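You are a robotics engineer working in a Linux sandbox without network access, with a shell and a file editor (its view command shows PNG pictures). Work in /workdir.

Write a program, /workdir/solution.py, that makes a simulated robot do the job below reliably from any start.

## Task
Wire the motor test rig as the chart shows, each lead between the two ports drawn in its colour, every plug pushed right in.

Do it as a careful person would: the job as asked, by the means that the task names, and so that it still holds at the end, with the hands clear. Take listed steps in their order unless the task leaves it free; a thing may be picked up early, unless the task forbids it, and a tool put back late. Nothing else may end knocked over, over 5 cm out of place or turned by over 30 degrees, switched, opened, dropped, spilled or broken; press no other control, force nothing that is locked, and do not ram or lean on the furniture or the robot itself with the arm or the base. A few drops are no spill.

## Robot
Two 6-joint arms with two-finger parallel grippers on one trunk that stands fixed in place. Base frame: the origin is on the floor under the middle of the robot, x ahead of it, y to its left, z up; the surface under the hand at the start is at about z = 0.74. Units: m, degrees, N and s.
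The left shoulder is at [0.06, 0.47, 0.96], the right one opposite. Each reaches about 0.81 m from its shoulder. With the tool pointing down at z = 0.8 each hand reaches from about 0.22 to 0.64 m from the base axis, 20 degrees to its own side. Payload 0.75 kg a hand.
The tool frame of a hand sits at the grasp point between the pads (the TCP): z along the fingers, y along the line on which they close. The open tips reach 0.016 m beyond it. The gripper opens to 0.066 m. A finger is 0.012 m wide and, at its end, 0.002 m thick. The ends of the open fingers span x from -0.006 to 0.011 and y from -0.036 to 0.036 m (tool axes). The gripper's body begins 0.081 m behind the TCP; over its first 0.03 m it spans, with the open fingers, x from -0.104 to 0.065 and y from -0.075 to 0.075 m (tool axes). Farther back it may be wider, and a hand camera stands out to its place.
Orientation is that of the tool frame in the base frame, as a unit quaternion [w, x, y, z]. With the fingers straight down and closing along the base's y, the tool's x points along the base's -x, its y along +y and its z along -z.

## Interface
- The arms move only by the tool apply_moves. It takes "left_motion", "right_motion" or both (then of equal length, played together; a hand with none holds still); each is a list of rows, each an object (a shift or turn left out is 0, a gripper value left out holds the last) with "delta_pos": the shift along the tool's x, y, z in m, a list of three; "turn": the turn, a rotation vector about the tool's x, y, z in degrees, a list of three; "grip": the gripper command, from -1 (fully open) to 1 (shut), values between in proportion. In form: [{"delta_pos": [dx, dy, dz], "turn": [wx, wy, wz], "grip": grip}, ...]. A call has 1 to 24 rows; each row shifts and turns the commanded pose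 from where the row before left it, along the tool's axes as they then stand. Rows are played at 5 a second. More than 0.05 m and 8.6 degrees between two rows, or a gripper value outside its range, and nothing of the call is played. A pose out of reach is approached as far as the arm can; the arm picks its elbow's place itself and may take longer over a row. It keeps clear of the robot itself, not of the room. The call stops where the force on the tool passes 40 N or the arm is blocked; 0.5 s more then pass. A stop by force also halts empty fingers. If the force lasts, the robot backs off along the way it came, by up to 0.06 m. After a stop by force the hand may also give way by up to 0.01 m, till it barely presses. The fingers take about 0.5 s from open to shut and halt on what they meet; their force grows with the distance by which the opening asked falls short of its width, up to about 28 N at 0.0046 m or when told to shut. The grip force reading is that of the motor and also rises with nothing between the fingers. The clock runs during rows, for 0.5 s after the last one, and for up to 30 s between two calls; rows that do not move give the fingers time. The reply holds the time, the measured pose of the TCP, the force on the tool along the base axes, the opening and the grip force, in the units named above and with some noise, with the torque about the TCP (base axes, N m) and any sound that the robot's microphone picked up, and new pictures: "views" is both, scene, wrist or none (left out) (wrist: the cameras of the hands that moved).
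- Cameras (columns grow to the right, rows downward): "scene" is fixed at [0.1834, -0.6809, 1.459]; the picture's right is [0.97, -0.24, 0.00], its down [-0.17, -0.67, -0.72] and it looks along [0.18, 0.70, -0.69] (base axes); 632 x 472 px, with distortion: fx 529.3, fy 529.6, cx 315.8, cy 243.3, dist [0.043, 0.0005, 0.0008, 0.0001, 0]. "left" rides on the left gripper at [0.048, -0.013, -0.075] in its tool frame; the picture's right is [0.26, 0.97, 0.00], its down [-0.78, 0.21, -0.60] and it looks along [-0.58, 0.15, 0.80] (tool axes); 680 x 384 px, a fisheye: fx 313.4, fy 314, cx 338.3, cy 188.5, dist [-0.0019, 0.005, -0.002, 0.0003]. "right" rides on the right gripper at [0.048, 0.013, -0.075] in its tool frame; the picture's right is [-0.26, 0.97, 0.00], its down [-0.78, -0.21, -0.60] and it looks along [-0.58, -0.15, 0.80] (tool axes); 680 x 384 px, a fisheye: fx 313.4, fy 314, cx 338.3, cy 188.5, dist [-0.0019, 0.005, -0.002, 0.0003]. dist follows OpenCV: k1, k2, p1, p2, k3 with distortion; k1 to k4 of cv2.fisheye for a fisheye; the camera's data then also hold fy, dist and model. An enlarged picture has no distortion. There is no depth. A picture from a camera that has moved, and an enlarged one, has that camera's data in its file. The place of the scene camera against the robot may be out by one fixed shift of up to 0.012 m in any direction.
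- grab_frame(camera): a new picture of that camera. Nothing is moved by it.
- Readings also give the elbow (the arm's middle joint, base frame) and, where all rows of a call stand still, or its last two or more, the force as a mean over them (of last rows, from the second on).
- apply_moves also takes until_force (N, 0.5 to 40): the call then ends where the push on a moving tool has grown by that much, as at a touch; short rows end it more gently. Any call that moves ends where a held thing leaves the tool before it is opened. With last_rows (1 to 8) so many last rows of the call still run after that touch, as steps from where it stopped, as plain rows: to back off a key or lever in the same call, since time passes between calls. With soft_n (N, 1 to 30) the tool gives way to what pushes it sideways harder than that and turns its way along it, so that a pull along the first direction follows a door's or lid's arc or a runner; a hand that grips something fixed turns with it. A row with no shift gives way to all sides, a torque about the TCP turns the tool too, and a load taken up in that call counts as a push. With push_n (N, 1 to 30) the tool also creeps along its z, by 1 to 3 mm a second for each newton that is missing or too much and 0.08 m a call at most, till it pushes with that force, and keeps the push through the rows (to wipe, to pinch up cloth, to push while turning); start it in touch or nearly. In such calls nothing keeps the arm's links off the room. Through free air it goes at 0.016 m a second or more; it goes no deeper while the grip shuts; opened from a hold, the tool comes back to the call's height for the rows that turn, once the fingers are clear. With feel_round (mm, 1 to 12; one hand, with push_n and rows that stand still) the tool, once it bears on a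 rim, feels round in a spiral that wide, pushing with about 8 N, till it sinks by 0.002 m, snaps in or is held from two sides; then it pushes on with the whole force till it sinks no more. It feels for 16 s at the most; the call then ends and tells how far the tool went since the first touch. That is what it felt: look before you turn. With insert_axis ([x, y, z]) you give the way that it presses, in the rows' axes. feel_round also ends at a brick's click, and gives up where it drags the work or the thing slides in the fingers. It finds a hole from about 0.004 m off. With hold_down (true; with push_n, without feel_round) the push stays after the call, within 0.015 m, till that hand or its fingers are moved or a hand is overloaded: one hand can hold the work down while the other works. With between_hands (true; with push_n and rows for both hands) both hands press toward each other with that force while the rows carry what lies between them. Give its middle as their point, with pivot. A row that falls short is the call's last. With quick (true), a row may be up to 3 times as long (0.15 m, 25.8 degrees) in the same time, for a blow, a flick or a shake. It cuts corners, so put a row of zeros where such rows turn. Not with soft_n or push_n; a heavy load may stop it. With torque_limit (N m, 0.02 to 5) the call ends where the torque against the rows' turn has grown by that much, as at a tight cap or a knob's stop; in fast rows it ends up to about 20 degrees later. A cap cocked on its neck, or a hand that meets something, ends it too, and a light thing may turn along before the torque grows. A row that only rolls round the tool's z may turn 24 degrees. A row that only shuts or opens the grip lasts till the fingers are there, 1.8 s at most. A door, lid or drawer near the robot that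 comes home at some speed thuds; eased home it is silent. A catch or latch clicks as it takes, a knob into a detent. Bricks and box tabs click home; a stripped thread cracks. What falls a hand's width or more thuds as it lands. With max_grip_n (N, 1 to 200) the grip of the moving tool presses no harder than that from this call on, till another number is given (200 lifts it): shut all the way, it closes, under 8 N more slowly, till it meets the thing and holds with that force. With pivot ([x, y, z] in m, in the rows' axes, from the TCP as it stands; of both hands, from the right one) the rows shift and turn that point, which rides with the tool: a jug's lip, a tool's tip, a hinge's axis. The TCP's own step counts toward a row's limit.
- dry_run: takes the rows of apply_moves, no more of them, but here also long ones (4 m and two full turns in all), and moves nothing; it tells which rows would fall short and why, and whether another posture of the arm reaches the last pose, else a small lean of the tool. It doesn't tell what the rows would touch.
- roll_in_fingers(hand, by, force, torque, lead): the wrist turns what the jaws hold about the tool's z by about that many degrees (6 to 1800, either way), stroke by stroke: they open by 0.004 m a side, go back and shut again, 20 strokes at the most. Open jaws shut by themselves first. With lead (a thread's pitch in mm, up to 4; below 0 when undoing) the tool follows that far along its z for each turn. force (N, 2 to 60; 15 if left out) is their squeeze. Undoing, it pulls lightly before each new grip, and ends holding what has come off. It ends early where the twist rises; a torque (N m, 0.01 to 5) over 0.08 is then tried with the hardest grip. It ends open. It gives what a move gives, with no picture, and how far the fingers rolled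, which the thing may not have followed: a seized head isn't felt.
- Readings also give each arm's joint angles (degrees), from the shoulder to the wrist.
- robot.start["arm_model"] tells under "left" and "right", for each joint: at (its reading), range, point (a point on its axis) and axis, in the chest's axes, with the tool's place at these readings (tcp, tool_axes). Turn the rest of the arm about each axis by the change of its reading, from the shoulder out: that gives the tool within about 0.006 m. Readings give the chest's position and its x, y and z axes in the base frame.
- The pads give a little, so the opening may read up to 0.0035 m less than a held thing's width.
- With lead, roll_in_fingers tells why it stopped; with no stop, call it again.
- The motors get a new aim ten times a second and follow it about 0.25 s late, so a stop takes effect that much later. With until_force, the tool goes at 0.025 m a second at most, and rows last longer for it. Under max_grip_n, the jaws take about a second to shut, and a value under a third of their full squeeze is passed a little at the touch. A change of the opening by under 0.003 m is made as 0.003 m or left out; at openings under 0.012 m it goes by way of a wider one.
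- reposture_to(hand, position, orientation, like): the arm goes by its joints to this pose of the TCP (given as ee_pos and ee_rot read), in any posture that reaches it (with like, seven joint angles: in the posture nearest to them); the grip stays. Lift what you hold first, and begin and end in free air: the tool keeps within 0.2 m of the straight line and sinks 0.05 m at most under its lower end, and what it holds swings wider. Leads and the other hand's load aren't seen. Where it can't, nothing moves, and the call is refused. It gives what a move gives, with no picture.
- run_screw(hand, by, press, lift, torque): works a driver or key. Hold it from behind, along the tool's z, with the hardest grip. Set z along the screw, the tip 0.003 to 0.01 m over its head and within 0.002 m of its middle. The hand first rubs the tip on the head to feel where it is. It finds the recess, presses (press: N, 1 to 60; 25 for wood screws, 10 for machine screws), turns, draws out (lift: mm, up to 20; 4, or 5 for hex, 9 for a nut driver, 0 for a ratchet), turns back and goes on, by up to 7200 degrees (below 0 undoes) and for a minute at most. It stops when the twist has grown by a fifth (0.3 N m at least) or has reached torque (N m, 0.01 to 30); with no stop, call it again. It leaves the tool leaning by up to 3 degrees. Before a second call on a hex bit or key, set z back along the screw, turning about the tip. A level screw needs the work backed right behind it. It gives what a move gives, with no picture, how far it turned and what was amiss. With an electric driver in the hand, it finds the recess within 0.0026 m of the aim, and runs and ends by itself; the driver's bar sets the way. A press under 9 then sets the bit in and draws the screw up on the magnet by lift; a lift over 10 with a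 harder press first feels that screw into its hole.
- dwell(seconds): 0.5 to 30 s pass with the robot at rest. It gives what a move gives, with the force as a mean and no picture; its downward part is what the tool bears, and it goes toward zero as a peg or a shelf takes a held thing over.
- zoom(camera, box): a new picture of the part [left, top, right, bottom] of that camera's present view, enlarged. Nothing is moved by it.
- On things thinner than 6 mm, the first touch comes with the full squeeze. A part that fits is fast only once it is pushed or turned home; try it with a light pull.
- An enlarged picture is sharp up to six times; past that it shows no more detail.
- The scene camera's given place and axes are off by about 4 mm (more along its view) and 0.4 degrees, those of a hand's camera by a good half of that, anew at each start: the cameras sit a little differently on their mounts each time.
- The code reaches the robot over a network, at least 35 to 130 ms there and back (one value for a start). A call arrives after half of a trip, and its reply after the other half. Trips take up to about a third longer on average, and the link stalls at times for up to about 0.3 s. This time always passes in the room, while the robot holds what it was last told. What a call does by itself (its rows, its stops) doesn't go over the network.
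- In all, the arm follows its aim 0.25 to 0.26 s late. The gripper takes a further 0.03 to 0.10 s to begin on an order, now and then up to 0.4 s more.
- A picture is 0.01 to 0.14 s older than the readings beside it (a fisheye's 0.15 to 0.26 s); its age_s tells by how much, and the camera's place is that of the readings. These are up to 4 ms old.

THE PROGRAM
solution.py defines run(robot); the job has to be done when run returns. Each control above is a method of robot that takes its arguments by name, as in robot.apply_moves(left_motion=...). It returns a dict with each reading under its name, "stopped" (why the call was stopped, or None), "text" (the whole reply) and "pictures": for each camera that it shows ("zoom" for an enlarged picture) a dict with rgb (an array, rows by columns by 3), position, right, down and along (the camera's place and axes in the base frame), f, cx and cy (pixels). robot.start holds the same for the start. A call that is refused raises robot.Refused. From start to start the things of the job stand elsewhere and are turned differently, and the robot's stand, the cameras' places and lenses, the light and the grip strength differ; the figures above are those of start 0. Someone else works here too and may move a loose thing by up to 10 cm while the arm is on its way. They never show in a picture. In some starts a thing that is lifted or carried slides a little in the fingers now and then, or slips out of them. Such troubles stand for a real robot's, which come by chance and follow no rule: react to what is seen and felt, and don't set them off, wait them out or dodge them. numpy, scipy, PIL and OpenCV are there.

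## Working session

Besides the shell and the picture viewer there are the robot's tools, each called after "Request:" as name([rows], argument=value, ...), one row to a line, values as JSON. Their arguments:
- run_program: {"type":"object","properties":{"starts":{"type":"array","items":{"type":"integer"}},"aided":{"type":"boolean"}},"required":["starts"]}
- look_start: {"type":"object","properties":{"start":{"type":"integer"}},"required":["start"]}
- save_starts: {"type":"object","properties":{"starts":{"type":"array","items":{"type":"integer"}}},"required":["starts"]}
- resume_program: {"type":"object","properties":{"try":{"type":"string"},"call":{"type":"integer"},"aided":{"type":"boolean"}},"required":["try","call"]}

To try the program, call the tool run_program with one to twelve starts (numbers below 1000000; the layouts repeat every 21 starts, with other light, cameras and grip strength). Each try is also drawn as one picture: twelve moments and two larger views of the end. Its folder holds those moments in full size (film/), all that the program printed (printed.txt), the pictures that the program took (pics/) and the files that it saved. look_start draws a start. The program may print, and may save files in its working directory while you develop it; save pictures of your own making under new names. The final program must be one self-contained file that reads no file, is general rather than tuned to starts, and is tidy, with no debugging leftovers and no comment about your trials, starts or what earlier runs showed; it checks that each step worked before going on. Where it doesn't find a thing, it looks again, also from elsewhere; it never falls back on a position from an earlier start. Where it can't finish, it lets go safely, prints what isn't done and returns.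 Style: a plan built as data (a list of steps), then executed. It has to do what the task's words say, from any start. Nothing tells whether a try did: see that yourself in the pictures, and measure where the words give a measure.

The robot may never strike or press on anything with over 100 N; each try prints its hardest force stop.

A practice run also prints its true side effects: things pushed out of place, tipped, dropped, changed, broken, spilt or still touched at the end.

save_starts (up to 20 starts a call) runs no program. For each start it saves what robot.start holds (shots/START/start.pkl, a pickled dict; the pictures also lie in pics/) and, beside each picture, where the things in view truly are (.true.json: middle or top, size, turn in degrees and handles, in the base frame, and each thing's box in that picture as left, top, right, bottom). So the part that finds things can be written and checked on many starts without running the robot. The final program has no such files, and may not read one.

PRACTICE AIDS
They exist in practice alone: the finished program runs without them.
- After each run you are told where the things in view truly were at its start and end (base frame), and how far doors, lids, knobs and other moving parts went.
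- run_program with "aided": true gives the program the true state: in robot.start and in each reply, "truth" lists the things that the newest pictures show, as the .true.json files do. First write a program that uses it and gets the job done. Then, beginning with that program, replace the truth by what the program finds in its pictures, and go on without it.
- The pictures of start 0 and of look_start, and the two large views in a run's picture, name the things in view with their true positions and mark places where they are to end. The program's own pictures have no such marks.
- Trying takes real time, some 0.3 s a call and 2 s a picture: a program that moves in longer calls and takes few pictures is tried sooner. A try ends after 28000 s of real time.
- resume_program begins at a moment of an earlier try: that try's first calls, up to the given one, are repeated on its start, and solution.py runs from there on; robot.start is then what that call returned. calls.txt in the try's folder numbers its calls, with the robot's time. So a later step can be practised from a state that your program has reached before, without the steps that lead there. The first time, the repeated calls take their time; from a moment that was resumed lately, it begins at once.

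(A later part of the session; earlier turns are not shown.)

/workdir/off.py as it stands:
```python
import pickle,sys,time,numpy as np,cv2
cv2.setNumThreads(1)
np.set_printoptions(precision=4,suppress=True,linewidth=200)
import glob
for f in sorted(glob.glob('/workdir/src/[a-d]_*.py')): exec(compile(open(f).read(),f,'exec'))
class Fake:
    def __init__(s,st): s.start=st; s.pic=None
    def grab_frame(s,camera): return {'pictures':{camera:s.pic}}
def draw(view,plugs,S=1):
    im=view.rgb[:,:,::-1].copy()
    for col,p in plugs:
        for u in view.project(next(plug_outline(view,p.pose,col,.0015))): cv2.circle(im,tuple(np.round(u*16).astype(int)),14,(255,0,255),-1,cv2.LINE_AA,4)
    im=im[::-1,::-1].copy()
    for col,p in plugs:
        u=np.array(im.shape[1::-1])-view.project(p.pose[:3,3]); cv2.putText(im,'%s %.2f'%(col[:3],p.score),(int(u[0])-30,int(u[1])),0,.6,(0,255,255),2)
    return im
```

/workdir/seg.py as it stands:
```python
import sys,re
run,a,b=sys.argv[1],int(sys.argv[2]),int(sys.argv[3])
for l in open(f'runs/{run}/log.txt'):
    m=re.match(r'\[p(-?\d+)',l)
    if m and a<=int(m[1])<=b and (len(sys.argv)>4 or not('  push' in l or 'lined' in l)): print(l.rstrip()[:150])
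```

View /workdir/v/a.png

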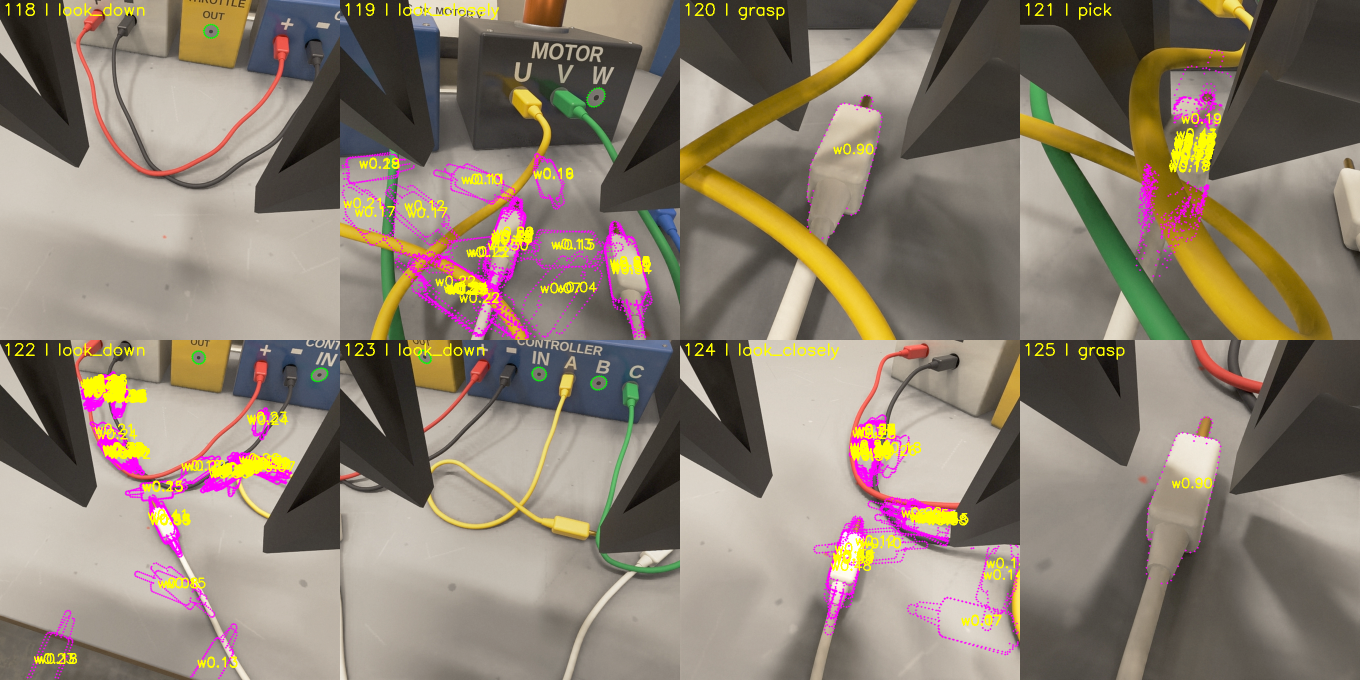

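```bash
cd /workdir && python3 rec.py 017_start10 4 .5 117,51,52,53,55,56,57,164,165,166,130,131 n; python3 seg.py 017_start10 51 64;  python3 seg.py 017_start13 20 48
```

```text
[p51 c156] found [290.7   6.  743.9] 116;
[p51 c156] pick right 25 0 -0.6 [290.7   6.  743.9] 116
[p52 c158]  style 1
[p54 c165]  hold [-6.9  0.  18.9] [-0.6 23.8 -1.4] 0.011 0.84
[p54 c165] plug_in 9
[p54 c165] !! yellow lead: the yellow plug sits badly in the fingers
[p54 c165] lay_down [389.7  25.  746. ] 0
[p55 c172] found [388.8  80.7 746. ] 49;
[p55 c172] pick right 30 0 -0.3 [388.8  80.7 746. ] 49
[p56 c175]  style 5
[p58 c182]  hold [11.4 -0.  13.6] [ 0.7 30.6  0. ] 0.0106 0.80
[p58 c182] plug_in 9
[p58 c182] !! yellow lead: the yellow plug sits badly in the fingers
[p58 c182] lay_down [402.2  25.  746. ] 15
[p59 c189] found [402.8  78.3 747.4] 43;
[p59 c189] pick right 30 0 -0.0 [402.8  78.3 747.4] 43
[p62 c199]  hold [ 1.4 -0.  14.6] [ 0.  30.4  0.4] 0.0106 0.70
[p62 c199] plug_in 9
[p21 c51] red [418.2 418.3 744.4] -9; [426.6 470.  744.5] -9;
[p21 c51] black [361.2 104.2 745.9] -23; [383.6 154.4 744.6] -22;
[p21 c51] white [394.6 -86.7 745.6] -31; [422.2 -40.7 745.7] -31;
[p21 c51] yellow [399.7 279.5 745.3] 5; [400.  225.3 745.2] 4;
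[p21 c51] green [426.7  38.9 744.8] 4; [423.8  92.  744.1] 6;
[p21 c51] blue [ 386.3 -210.9  744.9] -12; [ 398.5 -159.1  744.7] -13;
[p21 c51] === wire white
[p22 c53] found [394.2 -87.1 745.4] -31; [422.  -40.2 745.6] -31;
[p23 c56] pick left 25 0 0.3 [422.  -40.2 745.6] -31
[p24 c58]  style 2
[p26 c65]  hold [ 7.4 -0.  13.2] [-0.3 19.5 -1. ] 0.0 0.68
[p26 c65] hoist left [312.5  55.9 746. ] -65 1.0 0
[p26 c66] !! white lead: the left arm was stopped: stopped in row 1 (left hand): the held thing left the tool; the commanded pose is now the measured 
[p27 c74] found [394.2 -86.5 745.6] -31; [421.7 -43.  745.4] -31;
[p28 c77] pick left 25 0 0.4 [421.7 -43.  745.4] -31
[p31 c86]  hold [ 3.6  0.2 13.9] [-0.  25.3  0.3] 0.0108 0.88
[p31 c86] hoist left [312.5  56.5 746. ] -65 1.0 0
[p31 c89] plug_in 2
[p35 c98]  inject [ 0.  -2.5 -0.2] [ 0.   1.  -0.3]
[p37 c108]  inject [0.  1.5 2. ] [ 0.   0.9 -0.3]
[p38 c115]  inspect [-0.4  0.2 -0.3] 0.72 port 2 [2]
[p39 c117] found [282.4  88.7 746.5] -84; [312.4 197.8 746.3] -30;
[p39 c117] pick left 20 0 0.1 [282.4  88.7 746.5] -84
[p40 c119]  style 2
[p42 c126]  hold [ 6.5  0.1 12.8] [ 0.1 20.5 -0.4] 0.0108 0.85
[p42 c126] plug_in 5
[p43 c129] !! white lead: the white plug sits badly in the fingers
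[p43 c129] lay_down [275.  -18.5 746. ] 0
[p44 c135] found [373.2  30.8 745.5] -16; [312.4 197.8 746.3] -30; [275.  -18.5 746. ] 0;
[p44 c135] pick left 20 0 0.0 [373.2  30.8 745.5] -16
[p45 c137]  style 2
[p47 c145]  hold [ 6.8  0.1 13.3] [ 0.4 20.6 -0.7] 0.0109 0.76
[p47 c145] plug_in 5
```

View /workdir/v/a.png

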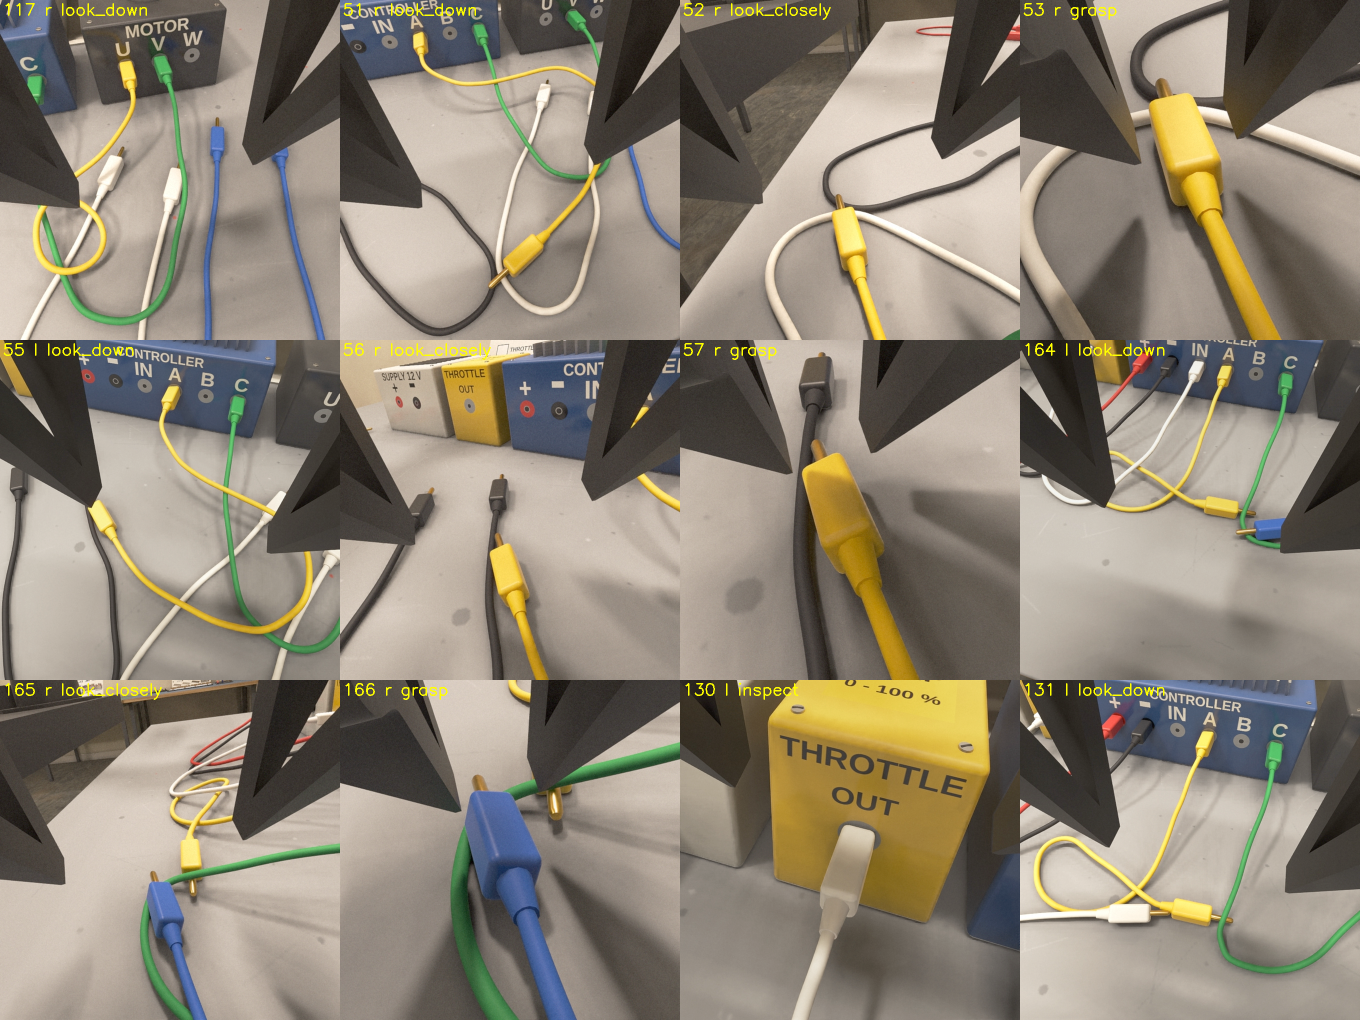

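```bash
cd /workdir && wc -l src/*.py && cat src/a_base.py src/b_view.py
```

```text
  171 src/a_base.py
  444 src/b_view.py
  311 src/c_arm.py
   36 src/d_chart.py
  716 src/e_job.py
   40 src/f_plan.py
 1718 total
"""Wire the motor test rig as its chart shows.

The hand cameras do all the seeing. The rings round the ports serve as landmarks, from
which the rig's place and the arms' joint errors are estimated together. Each plug is
found by its colour and outline, gripped by its body, measured in the fingers, lined up
with its port by sight and pushed home. Lengths are in m, angles in radians unless a
name or comment says degrees; a pose is a 4 x 4 matrix.
"""
import itertools
from collections import Counter
from dataclasses import dataclass, replace

import cv2
import numpy as np

X, Y, Z = np.eye(3)
TABLE = 0.74
COLOURS = ("red", "black", "white", "yellow", "green", "blue")

# The ports from left to right: name, distance to the right of the controller's middle,
# colour of the box.
PORTS = (
    ("SUPPLY +", -0.293, "white"), ("SUPPLY -", -0.253, "white"), ("THROTTLE OUT", -0.158, "yellow"),
    ("CONTROLLER +", -0.0825, "blue"), ("CONTROLLER -", -0.0495, "blue"), ("CONTROLLER IN", -0.0165, "blue"),
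    ("CONTROLLER A", 0.0165, "blue"), ("CONTROLLER B", 0.0495, "blue"), ("CONTROLLER C", 0.0825, "blue"),
    ("MOTOR U", 0.165, "dark"), ("MOTOR V", 0.198, "dark"), ("MOTOR W", 0.231, "dark"),
)
PORT_ACROSS = np.array([port[1] for port in PORTS])
PORT_HEIGHT = TABLE + 0.045
RING_RADIUS = 0.008

# A plug's frame sits in the middle of its body, with x along the pin.
BODY_HALF_LENGTH = 0.014
BODY_HALF_WIDTH = 0.006
BODY_ROUNDING = 0.002
SLEEVE_LENGTH = 0.010

# Outline of a fingertip (tool frame, from the inner face of the +y finger): up the front
# edge, across the end, and up the outer rear edge.
FINGER_EDGES = np.array([
    [[-0.0161, 0.004, -0.024], [-0.0017, 0.0, 0.0158]],
    [[-0.0017, 0.0, 0.0158], [0.008, 0.0, 0.016]],
    [[0.008, 0.002, 0.016], [0.013, 0.013, -0.009]],
])
# Sections through a finger: z, x of its front and of its back, thickness.
FINGER_SECTIONS = np.array([(-0.05, -0.026, 0.025, 0.032), (-0.02, -0.015, 0.015, 0.018),
                            (0.0, -0.008, 0.011, 0.009), (0.016, -0.002, 0.008, 0.002)])
FULL_OPENING = 0.066


class Setback(Exception):
    """A step did not work; it may be tried again."""


# ---------------------------------------------------------------- geometry

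def unit(v):
    return v / np.linalg.norm(v, axis=-1, keepdims=True)


def ramp(x, zero, one):
    return np.clip((x - zero) / (one - zero), 0, 1)


def rotation(vector):
    return cv2.Rodrigues(np.asarray(vector, float))[0]


def rotation_vector(matrix):
    axis = 0.5 * np.array([matrix[2, 1] - matrix[1, 2], matrix[0, 2] - matrix[2, 0], matrix[1, 0] - matrix[0, 1]])
    sine, cosine = np.linalg.norm(axis), (np.trace(matrix) - 1) / 2
    if cosine < -0.99:
        return cv2.Rodrigues(np.ascontiguousarray(matrix))[0].ravel()
    return axis * np.arctan2(sine, cosine) / max(sine, 1e-15)


def about(axis, degrees):
    return rotation(axis * np.radians(degrees))


def pose(position=(0, 0, 0), axes=np.eye(3)):
    result = np.eye(4)
    result[:3, :3], result[:3, 3] = axes, position
    return result


def pose_from_reading(position, quaternion):
    sine = np.linalg.norm(quaternion[1:])
    angle = 2 * np.arctan2(sine, quaternion[0])
    return pose(position, rotation(np.array(quaternion[1:]) * angle / max(sine, 1e-15)))


def quaternion_of(frame):
    turn = rotation_vector(frame[:3, :3])
    angle = np.linalg.norm(turn)
    return [float(np.cos(angle / 2)), *(turn * np.sin(angle / 2) / max(angle, 1e-15)).tolist()]


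def inverse(frame):
    return pose(-frame[:3, :3].T @ frame[:3, 3], frame[:3, :3].T)


def placed(frame, points):
    return np.asarray(points) @ frame[:3, :3].T + frame[:3, 3]


def shifted(frame, shift):
    return pose(frame[:3, 3] + shift, frame[:3, :3])


def difference(target, frame):
    """Shift and turn (base axes) that take a frame to the target."""
    return np.r_[target[:3, 3] - frame[:3, 3], rotation_vector(target[:3, :3] @ frame[:3, :3].T)]


def nudged(frame, step):
    return pose(frame[:3, 3] + step[:3], rotation(step[3:]) @ frame[:3, :3])


def distance(a, b):
    return np.linalg.norm(a[:3, 3] - b[:3, 3])


def leaning(pitch):
    """Tool axes with the fingers down, leaning towards +x by so many degrees."""
    return about(Y, -pitch) @ np.diag([-1.0, 1.0, -1.0])


def grid(first, second, reach_first, reach_second, step):
    a, b = np.meshgrid(np.arange(-reach_first, reach_first + 1e-9, step),
                       np.arange(-reach_second, reach_second + 1e-9, step))
    return a.reshape(-1, 1) * first + b.reshape(-1, 1) * second


def outline(eye, corners, radius, step):
    """Silhouette of a rounded convex solid: points on it and their outward normals."""
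    ahead = unit(corners.mean(0) - eye)
    side = unit(np.cross(ahead, [0.3, 0.5, 0.1]))
    flat = (corners - eye) @ np.c_[side, np.cross(ahead, side)] / ((corners - eye) @ ahead)[:, None]
    hull = corners[cv2.convexHull(flat.astype(np.float32) * 1000, returnPoints=False)[:, 0]]
    following = np.roll(hull, -1, 0)
    sight = unit(hull - eye)
    normals = unit(np.cross(following - eye, hull - eye))
    before = np.roll(normals, 1, 0)
    round_corner = np.cross(sight, before)
    lengths = np.linalg.norm(np.cross(following - hull, sight), axis=1)
    bends = np.arccos(np.clip((normals * before).sum(1), -1, 1))
    points, outward = [], []
    for i in range(len(hull)):
        count = round(lengths[i] / step)
        t = (np.arange(count)[:, None] + 0.5) / max(count, 1)
        points.append(hull[i] + t * (following[i] - hull[i]))
        outward.append(np.tile(normals[i], (count, 1)))
        count = round(1.5 * bends[i] * radius / step)
        t = (np.arange(count)[:, None] + 0.5) / max(count, 1) * bends[i]
        points.append(np.tile(hull[i], (count, 1)))
        outward.append(before[i] * np.cos(t) + round_corner[i] * np.sin(t))
    outward = np.concatenate(outward)
    return np.concatenate(points) + outward * radius, outward


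def robust_solution(rows, offsets, weights, scale, prior, prior_offset):
    """Least squares that gives little weight to offsets more than `scale` off the fit."""
    solution = np.zeros(rows.shape[1])
    for widen in (4, 2, 1, 1, 1, 1):
        kept = weights / (1 + ((offsets - rows @ solution) / (scale * widen)) ** 2) ** 2
        information = rows.T @ (rows * kept[:, None])
        solution = np.linalg.solve(information + prior, rows.T @ (kept * offsets) + prior @ prior_offset)
    return solution, information


# ---------------------------------------------------------------- pictures

class View:
    """A picture of a hand camera, with the pose and opening of the hand that took it."""

    def __init__(self, picture, tool, mount, opening):
        self.rgb = picture["rgb"]
        self.focal = np.array([picture["f"], picture.get("fy", picture["f"])])
        self.middle = np.array([picture["cx"], picture["cy"]])
        self.lens = np.array(picture["dist"]) if picture.get("model") == "fisheye" else None
        self.mount, self.opening = mount, opening
        self.set_tool(tool)
        self.smooth = cv2.GaussianBlur(self.rgb.astype(np.float32), (0, 0), 0.8)
        self.lab = cv2.cvtColor(self.smooth / 255, cv2.COLOR_RGB2Lab)
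        self.cues = {}

    def set_tool(self, tool):
        self.tool = tool
        camera = tool @ self.mount
        self.eye, self.axes = camera[:3, 3], camera[:3, :3]

    def project(self, points):
        local = (np.asarray(points) - self.eye) @ self.axes
        if self.lens is None:
            flat = local[..., :2] / np.maximum(local[..., 2:], 1e-3)
        else:
            radius = np.hypot(local[..., 0], local[..., 1]) + 1e-12
            angle = np.arctan2(radius, local[..., 2])
            bent = angle * np.polyval(np.r_[self.lens[::-1], 1], angle ** 2)
            flat = local[..., :2] * (bent / radius)[..., None]
        return flat * self.focal + self.middle

    def sample(self, points, image):
        pixels = self.project(points).astype(np.float32)
        count = pixels.size // 2
        table = np.zeros((count // 1024 + 1, 1024, 2), np.float32)
        table.reshape(-1, 2)[:count] = pixels.reshape(-1, 2)
        values = cv2.remap(image, table, None, cv2.INTER_LINEAR, borderMode=cv2.BORDER_REPLICATE)
        return values.reshape((-1,) + image.shape[2:])[:count].reshape(pixels.shape[:-1] + image.shape[2:])

    def pixel_size(self, point):
        return np.linalg.norm(point - self.eye) / self.focal[0]

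    def finger_edges(self):
        """For each finger: its edges and the outward normals of the planes of sight through them."""
        for side in (1, -1):
            edges = placed(self.tool, (FINGER_EDGES + Y * self.opening / 2) * [1, side, 1])
            normals = unit(np.cross(edges[:, 0] - self.eye, edges[:, 1] - self.eye))
            within = (edges[0, 0] + edges[2, 1]) / 2 - self.eye
            yield edges, -normals * np.sign(normals @ within)[:, None]

    def shows(self, points, margin=0.006):
        """Which points lie in the picture and clear of the fingers by that angle."""
        pixels, sight = self.project(points), unit(points - self.eye)
        seen = (pixels > 3).all(-1) & (pixels < np.array(self.rgb.shape[1::-1]) - 4).all(-1)
        seen &= sight @ self.axes[:, 2] > 0.5
        for _, normals in self.finger_edges():
            seen &= (sight @ normals.T).max(-1) > margin
        return seen

    def table_colour(self):
        spots = grid(X, Y, 0.12, 0.2, 0.004) + [self.tool[0, 3] - 0.03, self.tool[1, 3], TABLE]
        colours = self.sample(spots[self.shows(spots, 0.03)], self.smooth) + 3
        colours = colours[colours.min(1) > 0.62 * colours.max(1)]
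        if len(colours) < 20:
            return np.full(3, 160.0)
        light = colours.sum(1)
        return np.median(colours[light >= 0.6 * np.percentile(light, 85)], 0)

    def cue(self, name):
        """An image that is about 1 higher on things of that colour than on the table."""
        if not self.cues:
            relative = (self.smooth + 3) / self.table_colour().astype(np.float32)
            r, g, b = cv2.split(relative)
            top = np.maximum(np.maximum(r, g), b)
            light, scale = np.log((r + g + b) / 3), top + 0.08
            warmth = (g - b) / np.maximum(r - b, 0.02)
            self.cues = {
                "red": ramp((r - g) / scale, 0.15, 0.4) * ramp(warmth, 0.45, 0.25),
                "yellow": ramp((np.minimum(r, g) - b) / scale, 0.08, 0.28) * ramp(warmth, 0.4, 0.6),
                "green": ramp((g - np.maximum(r, b)) / scale, 0.08, 0.28),
                "blue": ramp((b - r) / scale, 0.15, 0.45) * ramp((b - g) / scale, 0.0, 0.15),
                "white": light / 0.3,
                "black": -light / 0.5,
                "brass": ramp((r - b) / scale, 0.1, 0.35) * ramp(warmth, 0.2, 0.4),
                "plain": ramp((top - np.minimum(np.minimum(r, g), b)) / scale, 0.4, 0.22),
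            }
        return self.cues[name]

    def edge_offsets(self, points, normals, span, contrast=None):
        """How far along each normal the sharpest edge lies, and its step in colour.

        `contrast(inside, outside)` rates from 0 to 1 how well a pair of places suits the edge sought.
        """
        pixel = self.pixel_size(points.mean(0))
        step = max(span / 20, 0.5 * pixel)
        count = int(span / step) + 3
        places = points[:, None] + normals[:, None] * (np.arange(-count, count + 1) * step)[:, None]
        colours = self.sample(places, self.lab) * [1, 1.5, 1.5]
        slope = np.linalg.norm(colours[:, 2:] - colours[:, :-2], axis=-1)
        rated = slope
        if contrast:
            apart = normals[:, None] * max(2 * pixel, 1.5 * step)
            rated = slope * contrast(places[:, 1:-1] - apart, places[:, 1:-1] + apart)
        row = np.arange(len(points))
        best = rated[:, 2:-2].argmax(1) + 2
        strength = rated[row, best] * max(1, pixel / step)
        best += np.stack([slope[row, best + k] for k in (-1, 0, 1)]).argmax(0) - 1
        low, peak, high = (slope[row, best + k] for k in (-1, 0, 1))
        fraction = np.clip(0.5 * (low - high) / np.minimum(low - 2 * peak + high, -1e-6), -1, 1)
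        return (best + 1 - count + fraction) * step, strength


def camera_offset(view):
    """Where the camera truly sits against the open fingers: a shift in the tool frame, or None."""
    nominal, shade = view.mount, -np.log(view.lab[..., 0] + 5)
    shift = np.zeros(3)

    def darker_inside(inside, outside):
        return ramp(view.sample(inside, shade) - view.sample(outside, shade), 0, 0.4)

    for span in (0.007, 0.005, 0.003, 0.0015, 0.001):
        t = np.linspace(0.12, 0.88, 14)[:, None]
        lines = [(a + t * (b - a), np.tile(normal, (len(t), 1)))
                 for edges, normals in view.finger_edges() for (a, b), normal in zip(edges, normals)]
        points, normals = map(np.concatenate, zip(*lines))
        offsets, _ = view.edge_offsets(points, normals, span, darker_inside)
        rows = -normals @ view.tool[:3, :3]
        change, _ = robust_solution(rows, offsets, np.ones(len(rows)), span / 3, np.eye(3) * 0.01, -shift)
        shift += change
        view.mount = shifted(nominal, shift)
        view.set_tool(view.tool)
    return shift if np.mean(np.abs(offsets - rows @ change) < 0.0005) > 0.75 else None


# ---------------------------------------------------------------- plugs

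@dataclass
class Sighting:
    pose: np.ndarray
    score: float


def pin_size(colour):
    """Length and radius of the pin; the signal lead has a smaller one."""
    return (0.014, 0.00175) if colour == "white" else (0.016, 0.002)


def pin_tip(colour):
    return X * (BODY_HALF_LENGTH + pin_size(colour)[0])


def plug_solids(eye, plug, colour, step):
    """Silhouettes of the body, pin, sleeve and start of the cord."""
    length, radius = pin_size(colour)
    half = np.array([BODY_HALF_LENGTH, BODY_HALF_WIDTH, BODY_HALF_WIDTH]) - BODY_ROUNDING
    turn = np.linspace(0, 2 * np.pi, 12, endpoint=False)
    circle, rear = np.c_[0 * turn, np.cos(turn), np.sin(turn)], -X * BODY_HALF_LENGTH
    solids = (
        (np.array(list(itertools.product((-1, 1), repeat=3))) * half, BODY_ROUNDING),
        (np.array([-rear, -rear + X * (length - radius)]), radius),
        (np.r_[rear + 0.0043 * circle, rear - X * SLEEVE_LENGTH + 0.0027 * circle], 0.0),
        (np.array([rear, rear - X * 0.025]), 0.0022),
    )
    return [outline(eye, placed(plug, corners), rounding, step) for corners, rounding in solids]


def clear_of(eye, solids, points, margin):
    clear = np.ones(points.shape[:-1], bool)
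    for _, normals in solids:
        clear &= ((points - eye) @ normals.T).max(-1) > margin
    return clear


def plug_outline(view, plug, colour, step=0.0008):
    """The visible outline of a plug: points, normals and the part (0 body, 1 pin, 2 sleeve)."""
    solids = plug_solids(view.eye, plug, colour, step)
    parts = []
    for i, (points, normals) in enumerate(solids[:3]):
        kept = clear_of(view.eye, solids[:i] + solids[i + 1:], points, 0.0005) & view.shows(points)
        parts.append((points[kept], normals[kept], np.full(kept.sum(), i)))
    return map(np.concatenate, zip(*parts))


def fit_plug(view, colour, guess, spread, spans=(0.0025, 0.002, 0.0015, 0.001, 0.0007)):
    """Fit the plug's outline to the edges in the picture.

    `spread` is how far it may be from the guess, along and about its own axes. The score is
    the share of the outline that has an edge.
    """
    own_axes = np.kron(np.eye(2), guess[:3, :3])
    pixel = view.pixel_size(guess[:3, 3])
    prior = own_axes @ np.diag((max(0.0004, 2 * pixel) / np.array(spread)) ** 2) @ own_axes.T
    plug = guess
    for span in spans:
        span = max(span, 2.5 * pixel)
        points, normals, part = plug_outline(view, plug, colour)
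        if len(points) < 25:
            return Sighting(plug, 0.0)

        def contrast(inside, outside):
            body, pin = (view.sample(inside, view.cue(name)) - view.sample(outside, view.cue(name))
                         for name in (colour, "brass"))
            if colour in ("white", "black"):
                body = 2 * np.maximum(body, -0.25 * body)
            return ramp(np.where(part[:, None] == 1, pin, body), -0.1, 0.5)

        offsets, strength = view.edge_offsets(points, normals, span, contrast)
        weights = ramp(strength, 0.5, 4) * np.where(part == 2, 0.4, 1)
        rows = np.c_[normals, np.cross(points - plug[:3, 3], normals)]
        step, _ = robust_solution(rows, offsets, weights, span / 3, prior, difference(guess, plug))
        plug = nudged(plug, step)
    matched = (np.abs(offsets - rows @ step) < max(0.0003, pixel)) & (strength > 1.5)
    return Sighting(plug, matched.mean())


def plug_spots(view, colour, centre, reach):
    """Places on the table where a patch of the colour is about as wide as a plug."""
    count = round(2 * reach / 0.001) + 1
    spots = (grid(X, Y, reach, reach, 0.001) + [centre[0], centre[1], TABLE + BODY_HALF_WIDTH]).reshape(count, count, 3)
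    seen = view.shows(spots, 0.015) & (unit(spots - view.eye)[..., 2] < -0.35)
    cue = np.where(seen, view.sample(spots, view.cue(colour)), -1).astype(np.float32)
    if colour in ("white", "black"):
        cue[~seen] = 9
        disc = cv2.getStructuringElement(cv2.MORPH_ELLIPSE, (35, 35))
        cue = cv2.morphologyEx(cue, cv2.MORPH_TOPHAT, disc) * view.sample(spots, view.cue("plain"))
    found = []
    for level in (0.4, 0.8):
        depth = cv2.distanceTransform(((cue > level) & seen).astype(np.uint8), cv2.DIST_L2, 5)
        depth = cv2.GaussianBlur(depth, (0, 0), 3)
        for i, j in np.argwhere((depth == cv2.dilate(depth, np.ones((13, 13)))) & (depth > 2.3) & (depth < 13)):
            if all(np.linalg.norm(spots[i, j] - other) > 0.008 for other in found):
                found.append(spots[i, j])
    return found


def match_plug(view, colour, spot, headings, shifts):
    """The best of these headings and shifts for a plug that lies flat near the spot."""
    sight = spot - view.eye
    smear = sight * [1, 1, 0] / abs(sight[2]) * (BODY_HALF_WIDTH - 0.001)
    along, across = np.array([-0.009, -0.003, 0.003, 0.009]), np.array([-0.0048, 0.0048])
    sides = [(np.c_[along, 0 * along + s * BODY_HALF_WIDTH], s * Y) for s in (1, -1)]
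    sides += [(np.c_[0 * across + s * BODY_HALF_LENGTH, across], s * X) for s in (1, -1)]
    best = Sighting(None, -1.0)
    for heading in headings:
        axes = about(Z, heading)

        def mean(points, name):
            return view.sample(spot + shifts[:, None] + points, view.cue(name)).mean(1)

        def on_axis(*positions):
            return np.outer(positions, axes[:, 0])

        steps = []
        for edge, normal in sides:
            normal = axes @ normal
            edge = edge @ axes[:, :2].T + smear * np.sign(smear @ normal)
            steps.append(np.clip(mean(edge - 0.0025 * normal, colour) - mean(edge + 0.0025 * normal, colour), -1, 1))
        fill = mean(on_axis(-0.01, -0.005, 0, 0.005, 0.01), "plain" if colour in ("white", "black") else colour)
        pin = mean(on_axis(0.021, 0.024, 0.026), "brass") - mean(on_axis(0.034, 0.038), "brass")
        cord = np.clip(mean(on_axis(-0.022, -0.028, -0.034), colour) - mean(on_axis(0.034, 0.038), colour), -1, 1)
        scores = fill * (0.4 * np.mean(steps, 0) + 0.2 * np.minimum(*steps[:2]) + 0.25 * pin + 0.15 * cord)
        if scores.max() > best.score:
            best = Sighting(pose(spot + shifts[scores.argmax()], axes), scores.max())
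    return best


def heading_of(frame):
    return np.degrees(np.arctan2(frame[1, 0], frame[0, 0]))


LYING_SPREAD = (0.005, 0.005, 0.003, 0.12, 0.08, 0.2)


def fit_lying_plug(view, colour, flat):
    """Fit a plug that lies at about that pose, on the table or tilted on a cord."""
    best = fit_plug(view, colour, flat, LYING_SPREAD)
    if 0.3 < best.score < 0.72:
        raised = shifted(flat, (view.eye - flat[:3, 3]) * 0.003 / (view.eye[2] - flat[2, 3]))
        tilts = about(Y, 0), about(Y, 13), about(Y, -13), about(X, 25), about(X, -25)
        slid = [flat @ pose(X * along) for along in (0.006, -0.006)]
        for guess in slid + [raised @ pose(axes=tilt) for tilt in tilts]:
            other = fit_plug(view, colour, guess, LYING_SPREAD)
            if other.score - 0.05 > best.score:
                best = Sighting(other.pose, other.score - 0.05)
    return best


def find_plugs(view, colour, spots, expected=()):
    """The plugs of that colour at these spots or as expected, best first. The outline tells which end is the pin."""
    guesses, found, distinct = list(expected), [], []
    for spot in spots:
        first = match_plug(view, colour, spot, range(0, 360, 15), grid(X, Y, 0.008, 0.008, 0.002))
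        for turn in (0, 180) if first.score > 0.25 else ():
            headings = heading_of(first.pose) + turn + np.arange(-9, 10, 3)
            guesses.append(match_plug(view, colour, first.pose[:3, 3], headings, grid(X, Y, 0.002, 0.002, 0.001)))
    for guess in guesses:
        fitted = fit_lying_plug(view, colour, guess.pose)
        found.append(Sighting(fitted.pose, 0.7 * fitted.score + 0.3 * guess.score))
    for plug in sorted(found, key=lambda plug: -plug.score):
        if all(distance(plug.pose, other.pose) > 0.011 for other in distinct):
            distinct.append(plug)
    return distinct


class Clutter:
    """A map of the cords and plugs that lie on the table round a point."""
    REACH, CELL = 0.16, 0.001

    def __init__(self, view, centre, colours=COLOURS):
        self.middle = np.array(centre[:2])
        count = round(2 * self.REACH / self.CELL) + 1
        spots = (grid(X, Y, self.REACH, self.REACH, self.CELL) + [*self.middle, TABLE + 0.002]).reshape(count, count, 3)
        seen = view.shows(spots, 0.02)
        things = np.zeros((count, count), bool)
        for colour in colours:
            cue = view.sample(spots, view.cue(colour))
            if colour in ("white", "black"):
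                disc = cv2.getStructuringElement(cv2.MORPH_ELLIPSE, (19, 19))
                ridge = cv2.morphologyEx(np.where(seen, cue, 9).astype(np.float32), cv2.MORPH_TOPHAT, disc)
                usual = cv2.medianBlur(np.clip(128 + 25 * cue, 0, 255).astype(np.uint8), 41) / 25 - 128 / 25
                cue = 0.55 * np.minimum(ridge, cue - usual) * view.sample(spots, view.cue("plain"))
            things |= cue > 0.5
        self.map = np.where(seen, cv2.morphologyEx(things.astype(np.uint8), cv2.MORPH_OPEN, np.ones((2, 2))), 0.15)

    def share(self, plug, along, across):
        """The covered share of two strips, left and right of a plug's axis, between these bounds."""
        strip = grid(X, Y, np.ptp(along) / 2, np.ptp(across) / 2, 0.0015) + [np.mean(along), np.mean(across), 0]
        points = placed(plug, np.r_[strip, strip * [1, -1, 1]])
        cells = ((points[:, :2] - self.middle + self.REACH) / self.CELL).round().astype(int)
        cells = np.clip(cells, 0, len(self.map) - 1)
        return self.map[cells[:, 1], cells[:, 0]].mean()

    def round_plug(self, place):
        """How much would be in the way of a plug laid at about that place and of fingers beside it."""
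        return self.share(place, (-0.02, 0.024), (0, 0.021)) + self.share(place, (-0.036, 0.04), (0, 0.039))


# ---------------------------------------------------------------- port rings

def ring_candidates(view):
    """Ring-like patches on upright planes ahead: (score, direction, box colour, is it red)."""
    radius = np.hypot(*np.mgrid[-14:15, -14:15])
    bands = [((radius >= a) & (radius <= b)).astype(np.float32) for a, b in ((0, 1.5), (4, 6.6), (9.8, 11.5))]
    y, z = np.meshgrid(np.arange(0.6, -0.45, -0.001), np.arange(0.86, 0.71, -0.001))
    found = []
    for x in (0.44, 0.47, 0.5, 0.535, 0.57, 0.61):
        points = np.stack([0 * y + x, y, z], -1)
        colours = view.sample(points, view.lab)
        hole, ring, panel = (cv2.filter2D(colours, -1, band / band.sum()) for band in bands)
        unevenness = sum(cv2.filter2D((colours ** 2).sum(-1), -1, band / band.sum()) - (mean ** 2).sum(-1)
                         for band, mean in zip(bands[1:], (ring, panel)))
        holed = np.maximum(ramp((ring - hole)[..., 0] / (ring[..., 0] + 5), 0, 0.15), (panel - ring)[..., 0] > 5)
        score = np.linalg.norm(ring - panel, axis=-1) / np.sqrt(np.maximum(unevenness, 0) + 6) * holed
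        score *= view.shows(points) & (unit(points - view.eye)[..., 0] > 0.4)
        for i, j in np.argwhere((score == cv2.dilate(score, np.ones((9, 9)))) & (score > 2.8)):
            light, _, yellowness = panel[i, j]
            box = "blue" if yellowness < -10 else "yellow" if yellowness > 30 else "white" if light > 50 else "dark"
            found.append((score[i, j], unit(points[i, j] - view.eye), box, ring[i, j, 1] > 20))
    distinct = []
    for candidate in sorted(found, key=lambda candidate: -candidate[0]):
        if all(np.linalg.norm(candidate[1] - other[1]) > 0.025 for other in distinct):
            distinct.append(candidate)
    return distinct[:18]


def find_port_row(view, expected, tolerance):
    """Match the row of ports to the ring-like patches: their places, not far off the expected ones, or None."""
    candidates = ring_candidates(view)
    if len(candidates) < 4:
        return None
    sight = np.array([candidate[1] for candidate in candidates])
    worth = np.array([[min(score, 5) * (box == port_box) * (red == name.endswith("+")) for name, _, port_box in PORTS]
                      for score, _, box, red in candidates])
    guesses = [(a, i, b, j, turn) for (a, i), (b, j) in itertools.product(np.argwhere(worth > 0), repeat=2)
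               if j > i and sight[a] @ sight[b] < 0.999 for turn in range(-16, 17, 2)]
    if not guesses:
        return None
    a, i, b, j, turn = np.array(guesses).T
    normal = unit(np.cross(sight[a], sight[b]))
    along = np.c_[np.sin(np.radians(turn)), -np.cos(np.radians(turn)), 0 * turn]
    tilt = (along * normal).sum(1)
    along = unit(along - normal * tilt[:, None])
    reach = ((np.cross(sight[b], along) * normal).sum(1) * (PORT_ACROSS[j] - PORT_ACROSS[i])
             / (np.cross(sight[a], sight[b]) * normal).sum(1))
    rows = (sight[a] * reach[:, None])[:, None] + (PORT_ACROSS - PORT_ACROSS[i][:, None])[..., None] * along[:, None]
    rows = rows[(np.abs(tilt) < 0.17) & (reach > 0) & (np.abs(view.eye[2] + rows[:, 5, 2] - PORT_HEIGHT) < 0.05)]
    nearest = np.linalg.norm(expected - view.eye, axis=1).argmin()
    rows = rows[np.linalg.norm(np.cross(unit(rows[:, nearest]), expected[nearest] - view.eye), axis=1) < tolerance]
    if not len(rows):
        return None
    miss = np.sqrt(np.maximum((rows ** 2).sum(-1, keepdims=True) - (rows @ sight.T) ** 2, 0))
    support = (worth.T * ramp(miss, 0.005, 0.001)).max(2).sum(1)
    return view.eye + rows[support.argmax()] if support.max() > 22 else None


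def measure_ring(view, centre, axes, search, solids=()):
    """Find a port's ring near that place, on a panel with these axes: centre and covariance, or None."""
    turn = np.linspace(0, 2 * np.pi, 90, endpoint=False)
    spokes = np.outer(np.cos(turn), axes[:, 1]) + np.outer(np.sin(turn), axes[:, 2])
    sight = unit(centre - view.eye)
    pixel = view.pixel_size(centre)
    blur = pixel / max(sight @ axes[:, 0], 0.1)
    if blur > 0.0022:
        return None

    def visible(points):
        return view.shows(points, 0.01) & clear_of(view.eye, solids, points, 0.001)

    shifts = grid(axes[:, 1], axes[:, 2], search, search, 0.0005)
    rim = centre + shifts[:, None] + spokes[::2] * RING_RADIUS
    apart = spokes[::2] * max(0.0007, 1.2 * blur)
    seen = visible(rim)[..., None]
    steps = (view.sample(rim - apart, view.lab) - view.sample(rim + apart, view.lab)) * seen
    mean = steps.sum(1) / np.maximum(seen.sum(1), 1)
    scatter = (((steps - mean[:, None]) * seen) ** 2).sum((1, 2)) / np.maximum(seen.sum((1, 2)), 1)
    score = np.linalg.norm(mean, axis=1) / np.sqrt(scatter + 16) * np.sqrt(seen.mean((1, 2)))
    if score.max() < 0.7:
        return None
    start = centre = centre + shifts[score.argmax()]
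    tint = view.lab @ (unit(mean[score.argmax()]) / np.linalg.norm(mean[score.argmax()])).astype(np.float32)

    def contrast(inside, outside):
        return ramp(view.sample(inside, tint) - view.sample(outside, tint), 0, 0.6)

    for span in (0.0015, 0.001, 0.0007):
        span = max(span, 2 * pixel)
        points = centre + spokes * RING_RADIUS
        seen = visible(points)
        if seen.mean() < 0.3:
            return None
        normals = unit(np.cross(np.cross(axes[:, 0], spokes[seen]), points[seen] - view.eye))
        offsets, strength = view.edge_offsets(points[seen], normals, span, contrast)
        shift, information = robust_solution(normals, offsets, ramp(strength, 0.3, 2), span / 3,
                                             np.eye(3) * (pixel / 0.01) ** 2, start - centre)
        centre = centre + shift
    matched = np.abs(offsets - normals @ shift) < max(0.0002, 0.7 * pixel)
    if matched.mean() < 0.7 or matched.sum() < 25:
        return None
    floor = np.eye(3) * (0.0001 ** 2 + (0.15 * pixel) ** 2)
    floor += np.outer(sight, sight) * (0.008 * np.linalg.norm(centre - view.eye)) ** 2
    return centre, np.linalg.inv(information + 1e-6 * np.eye(3)) * pixel ** 2 + floor
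```

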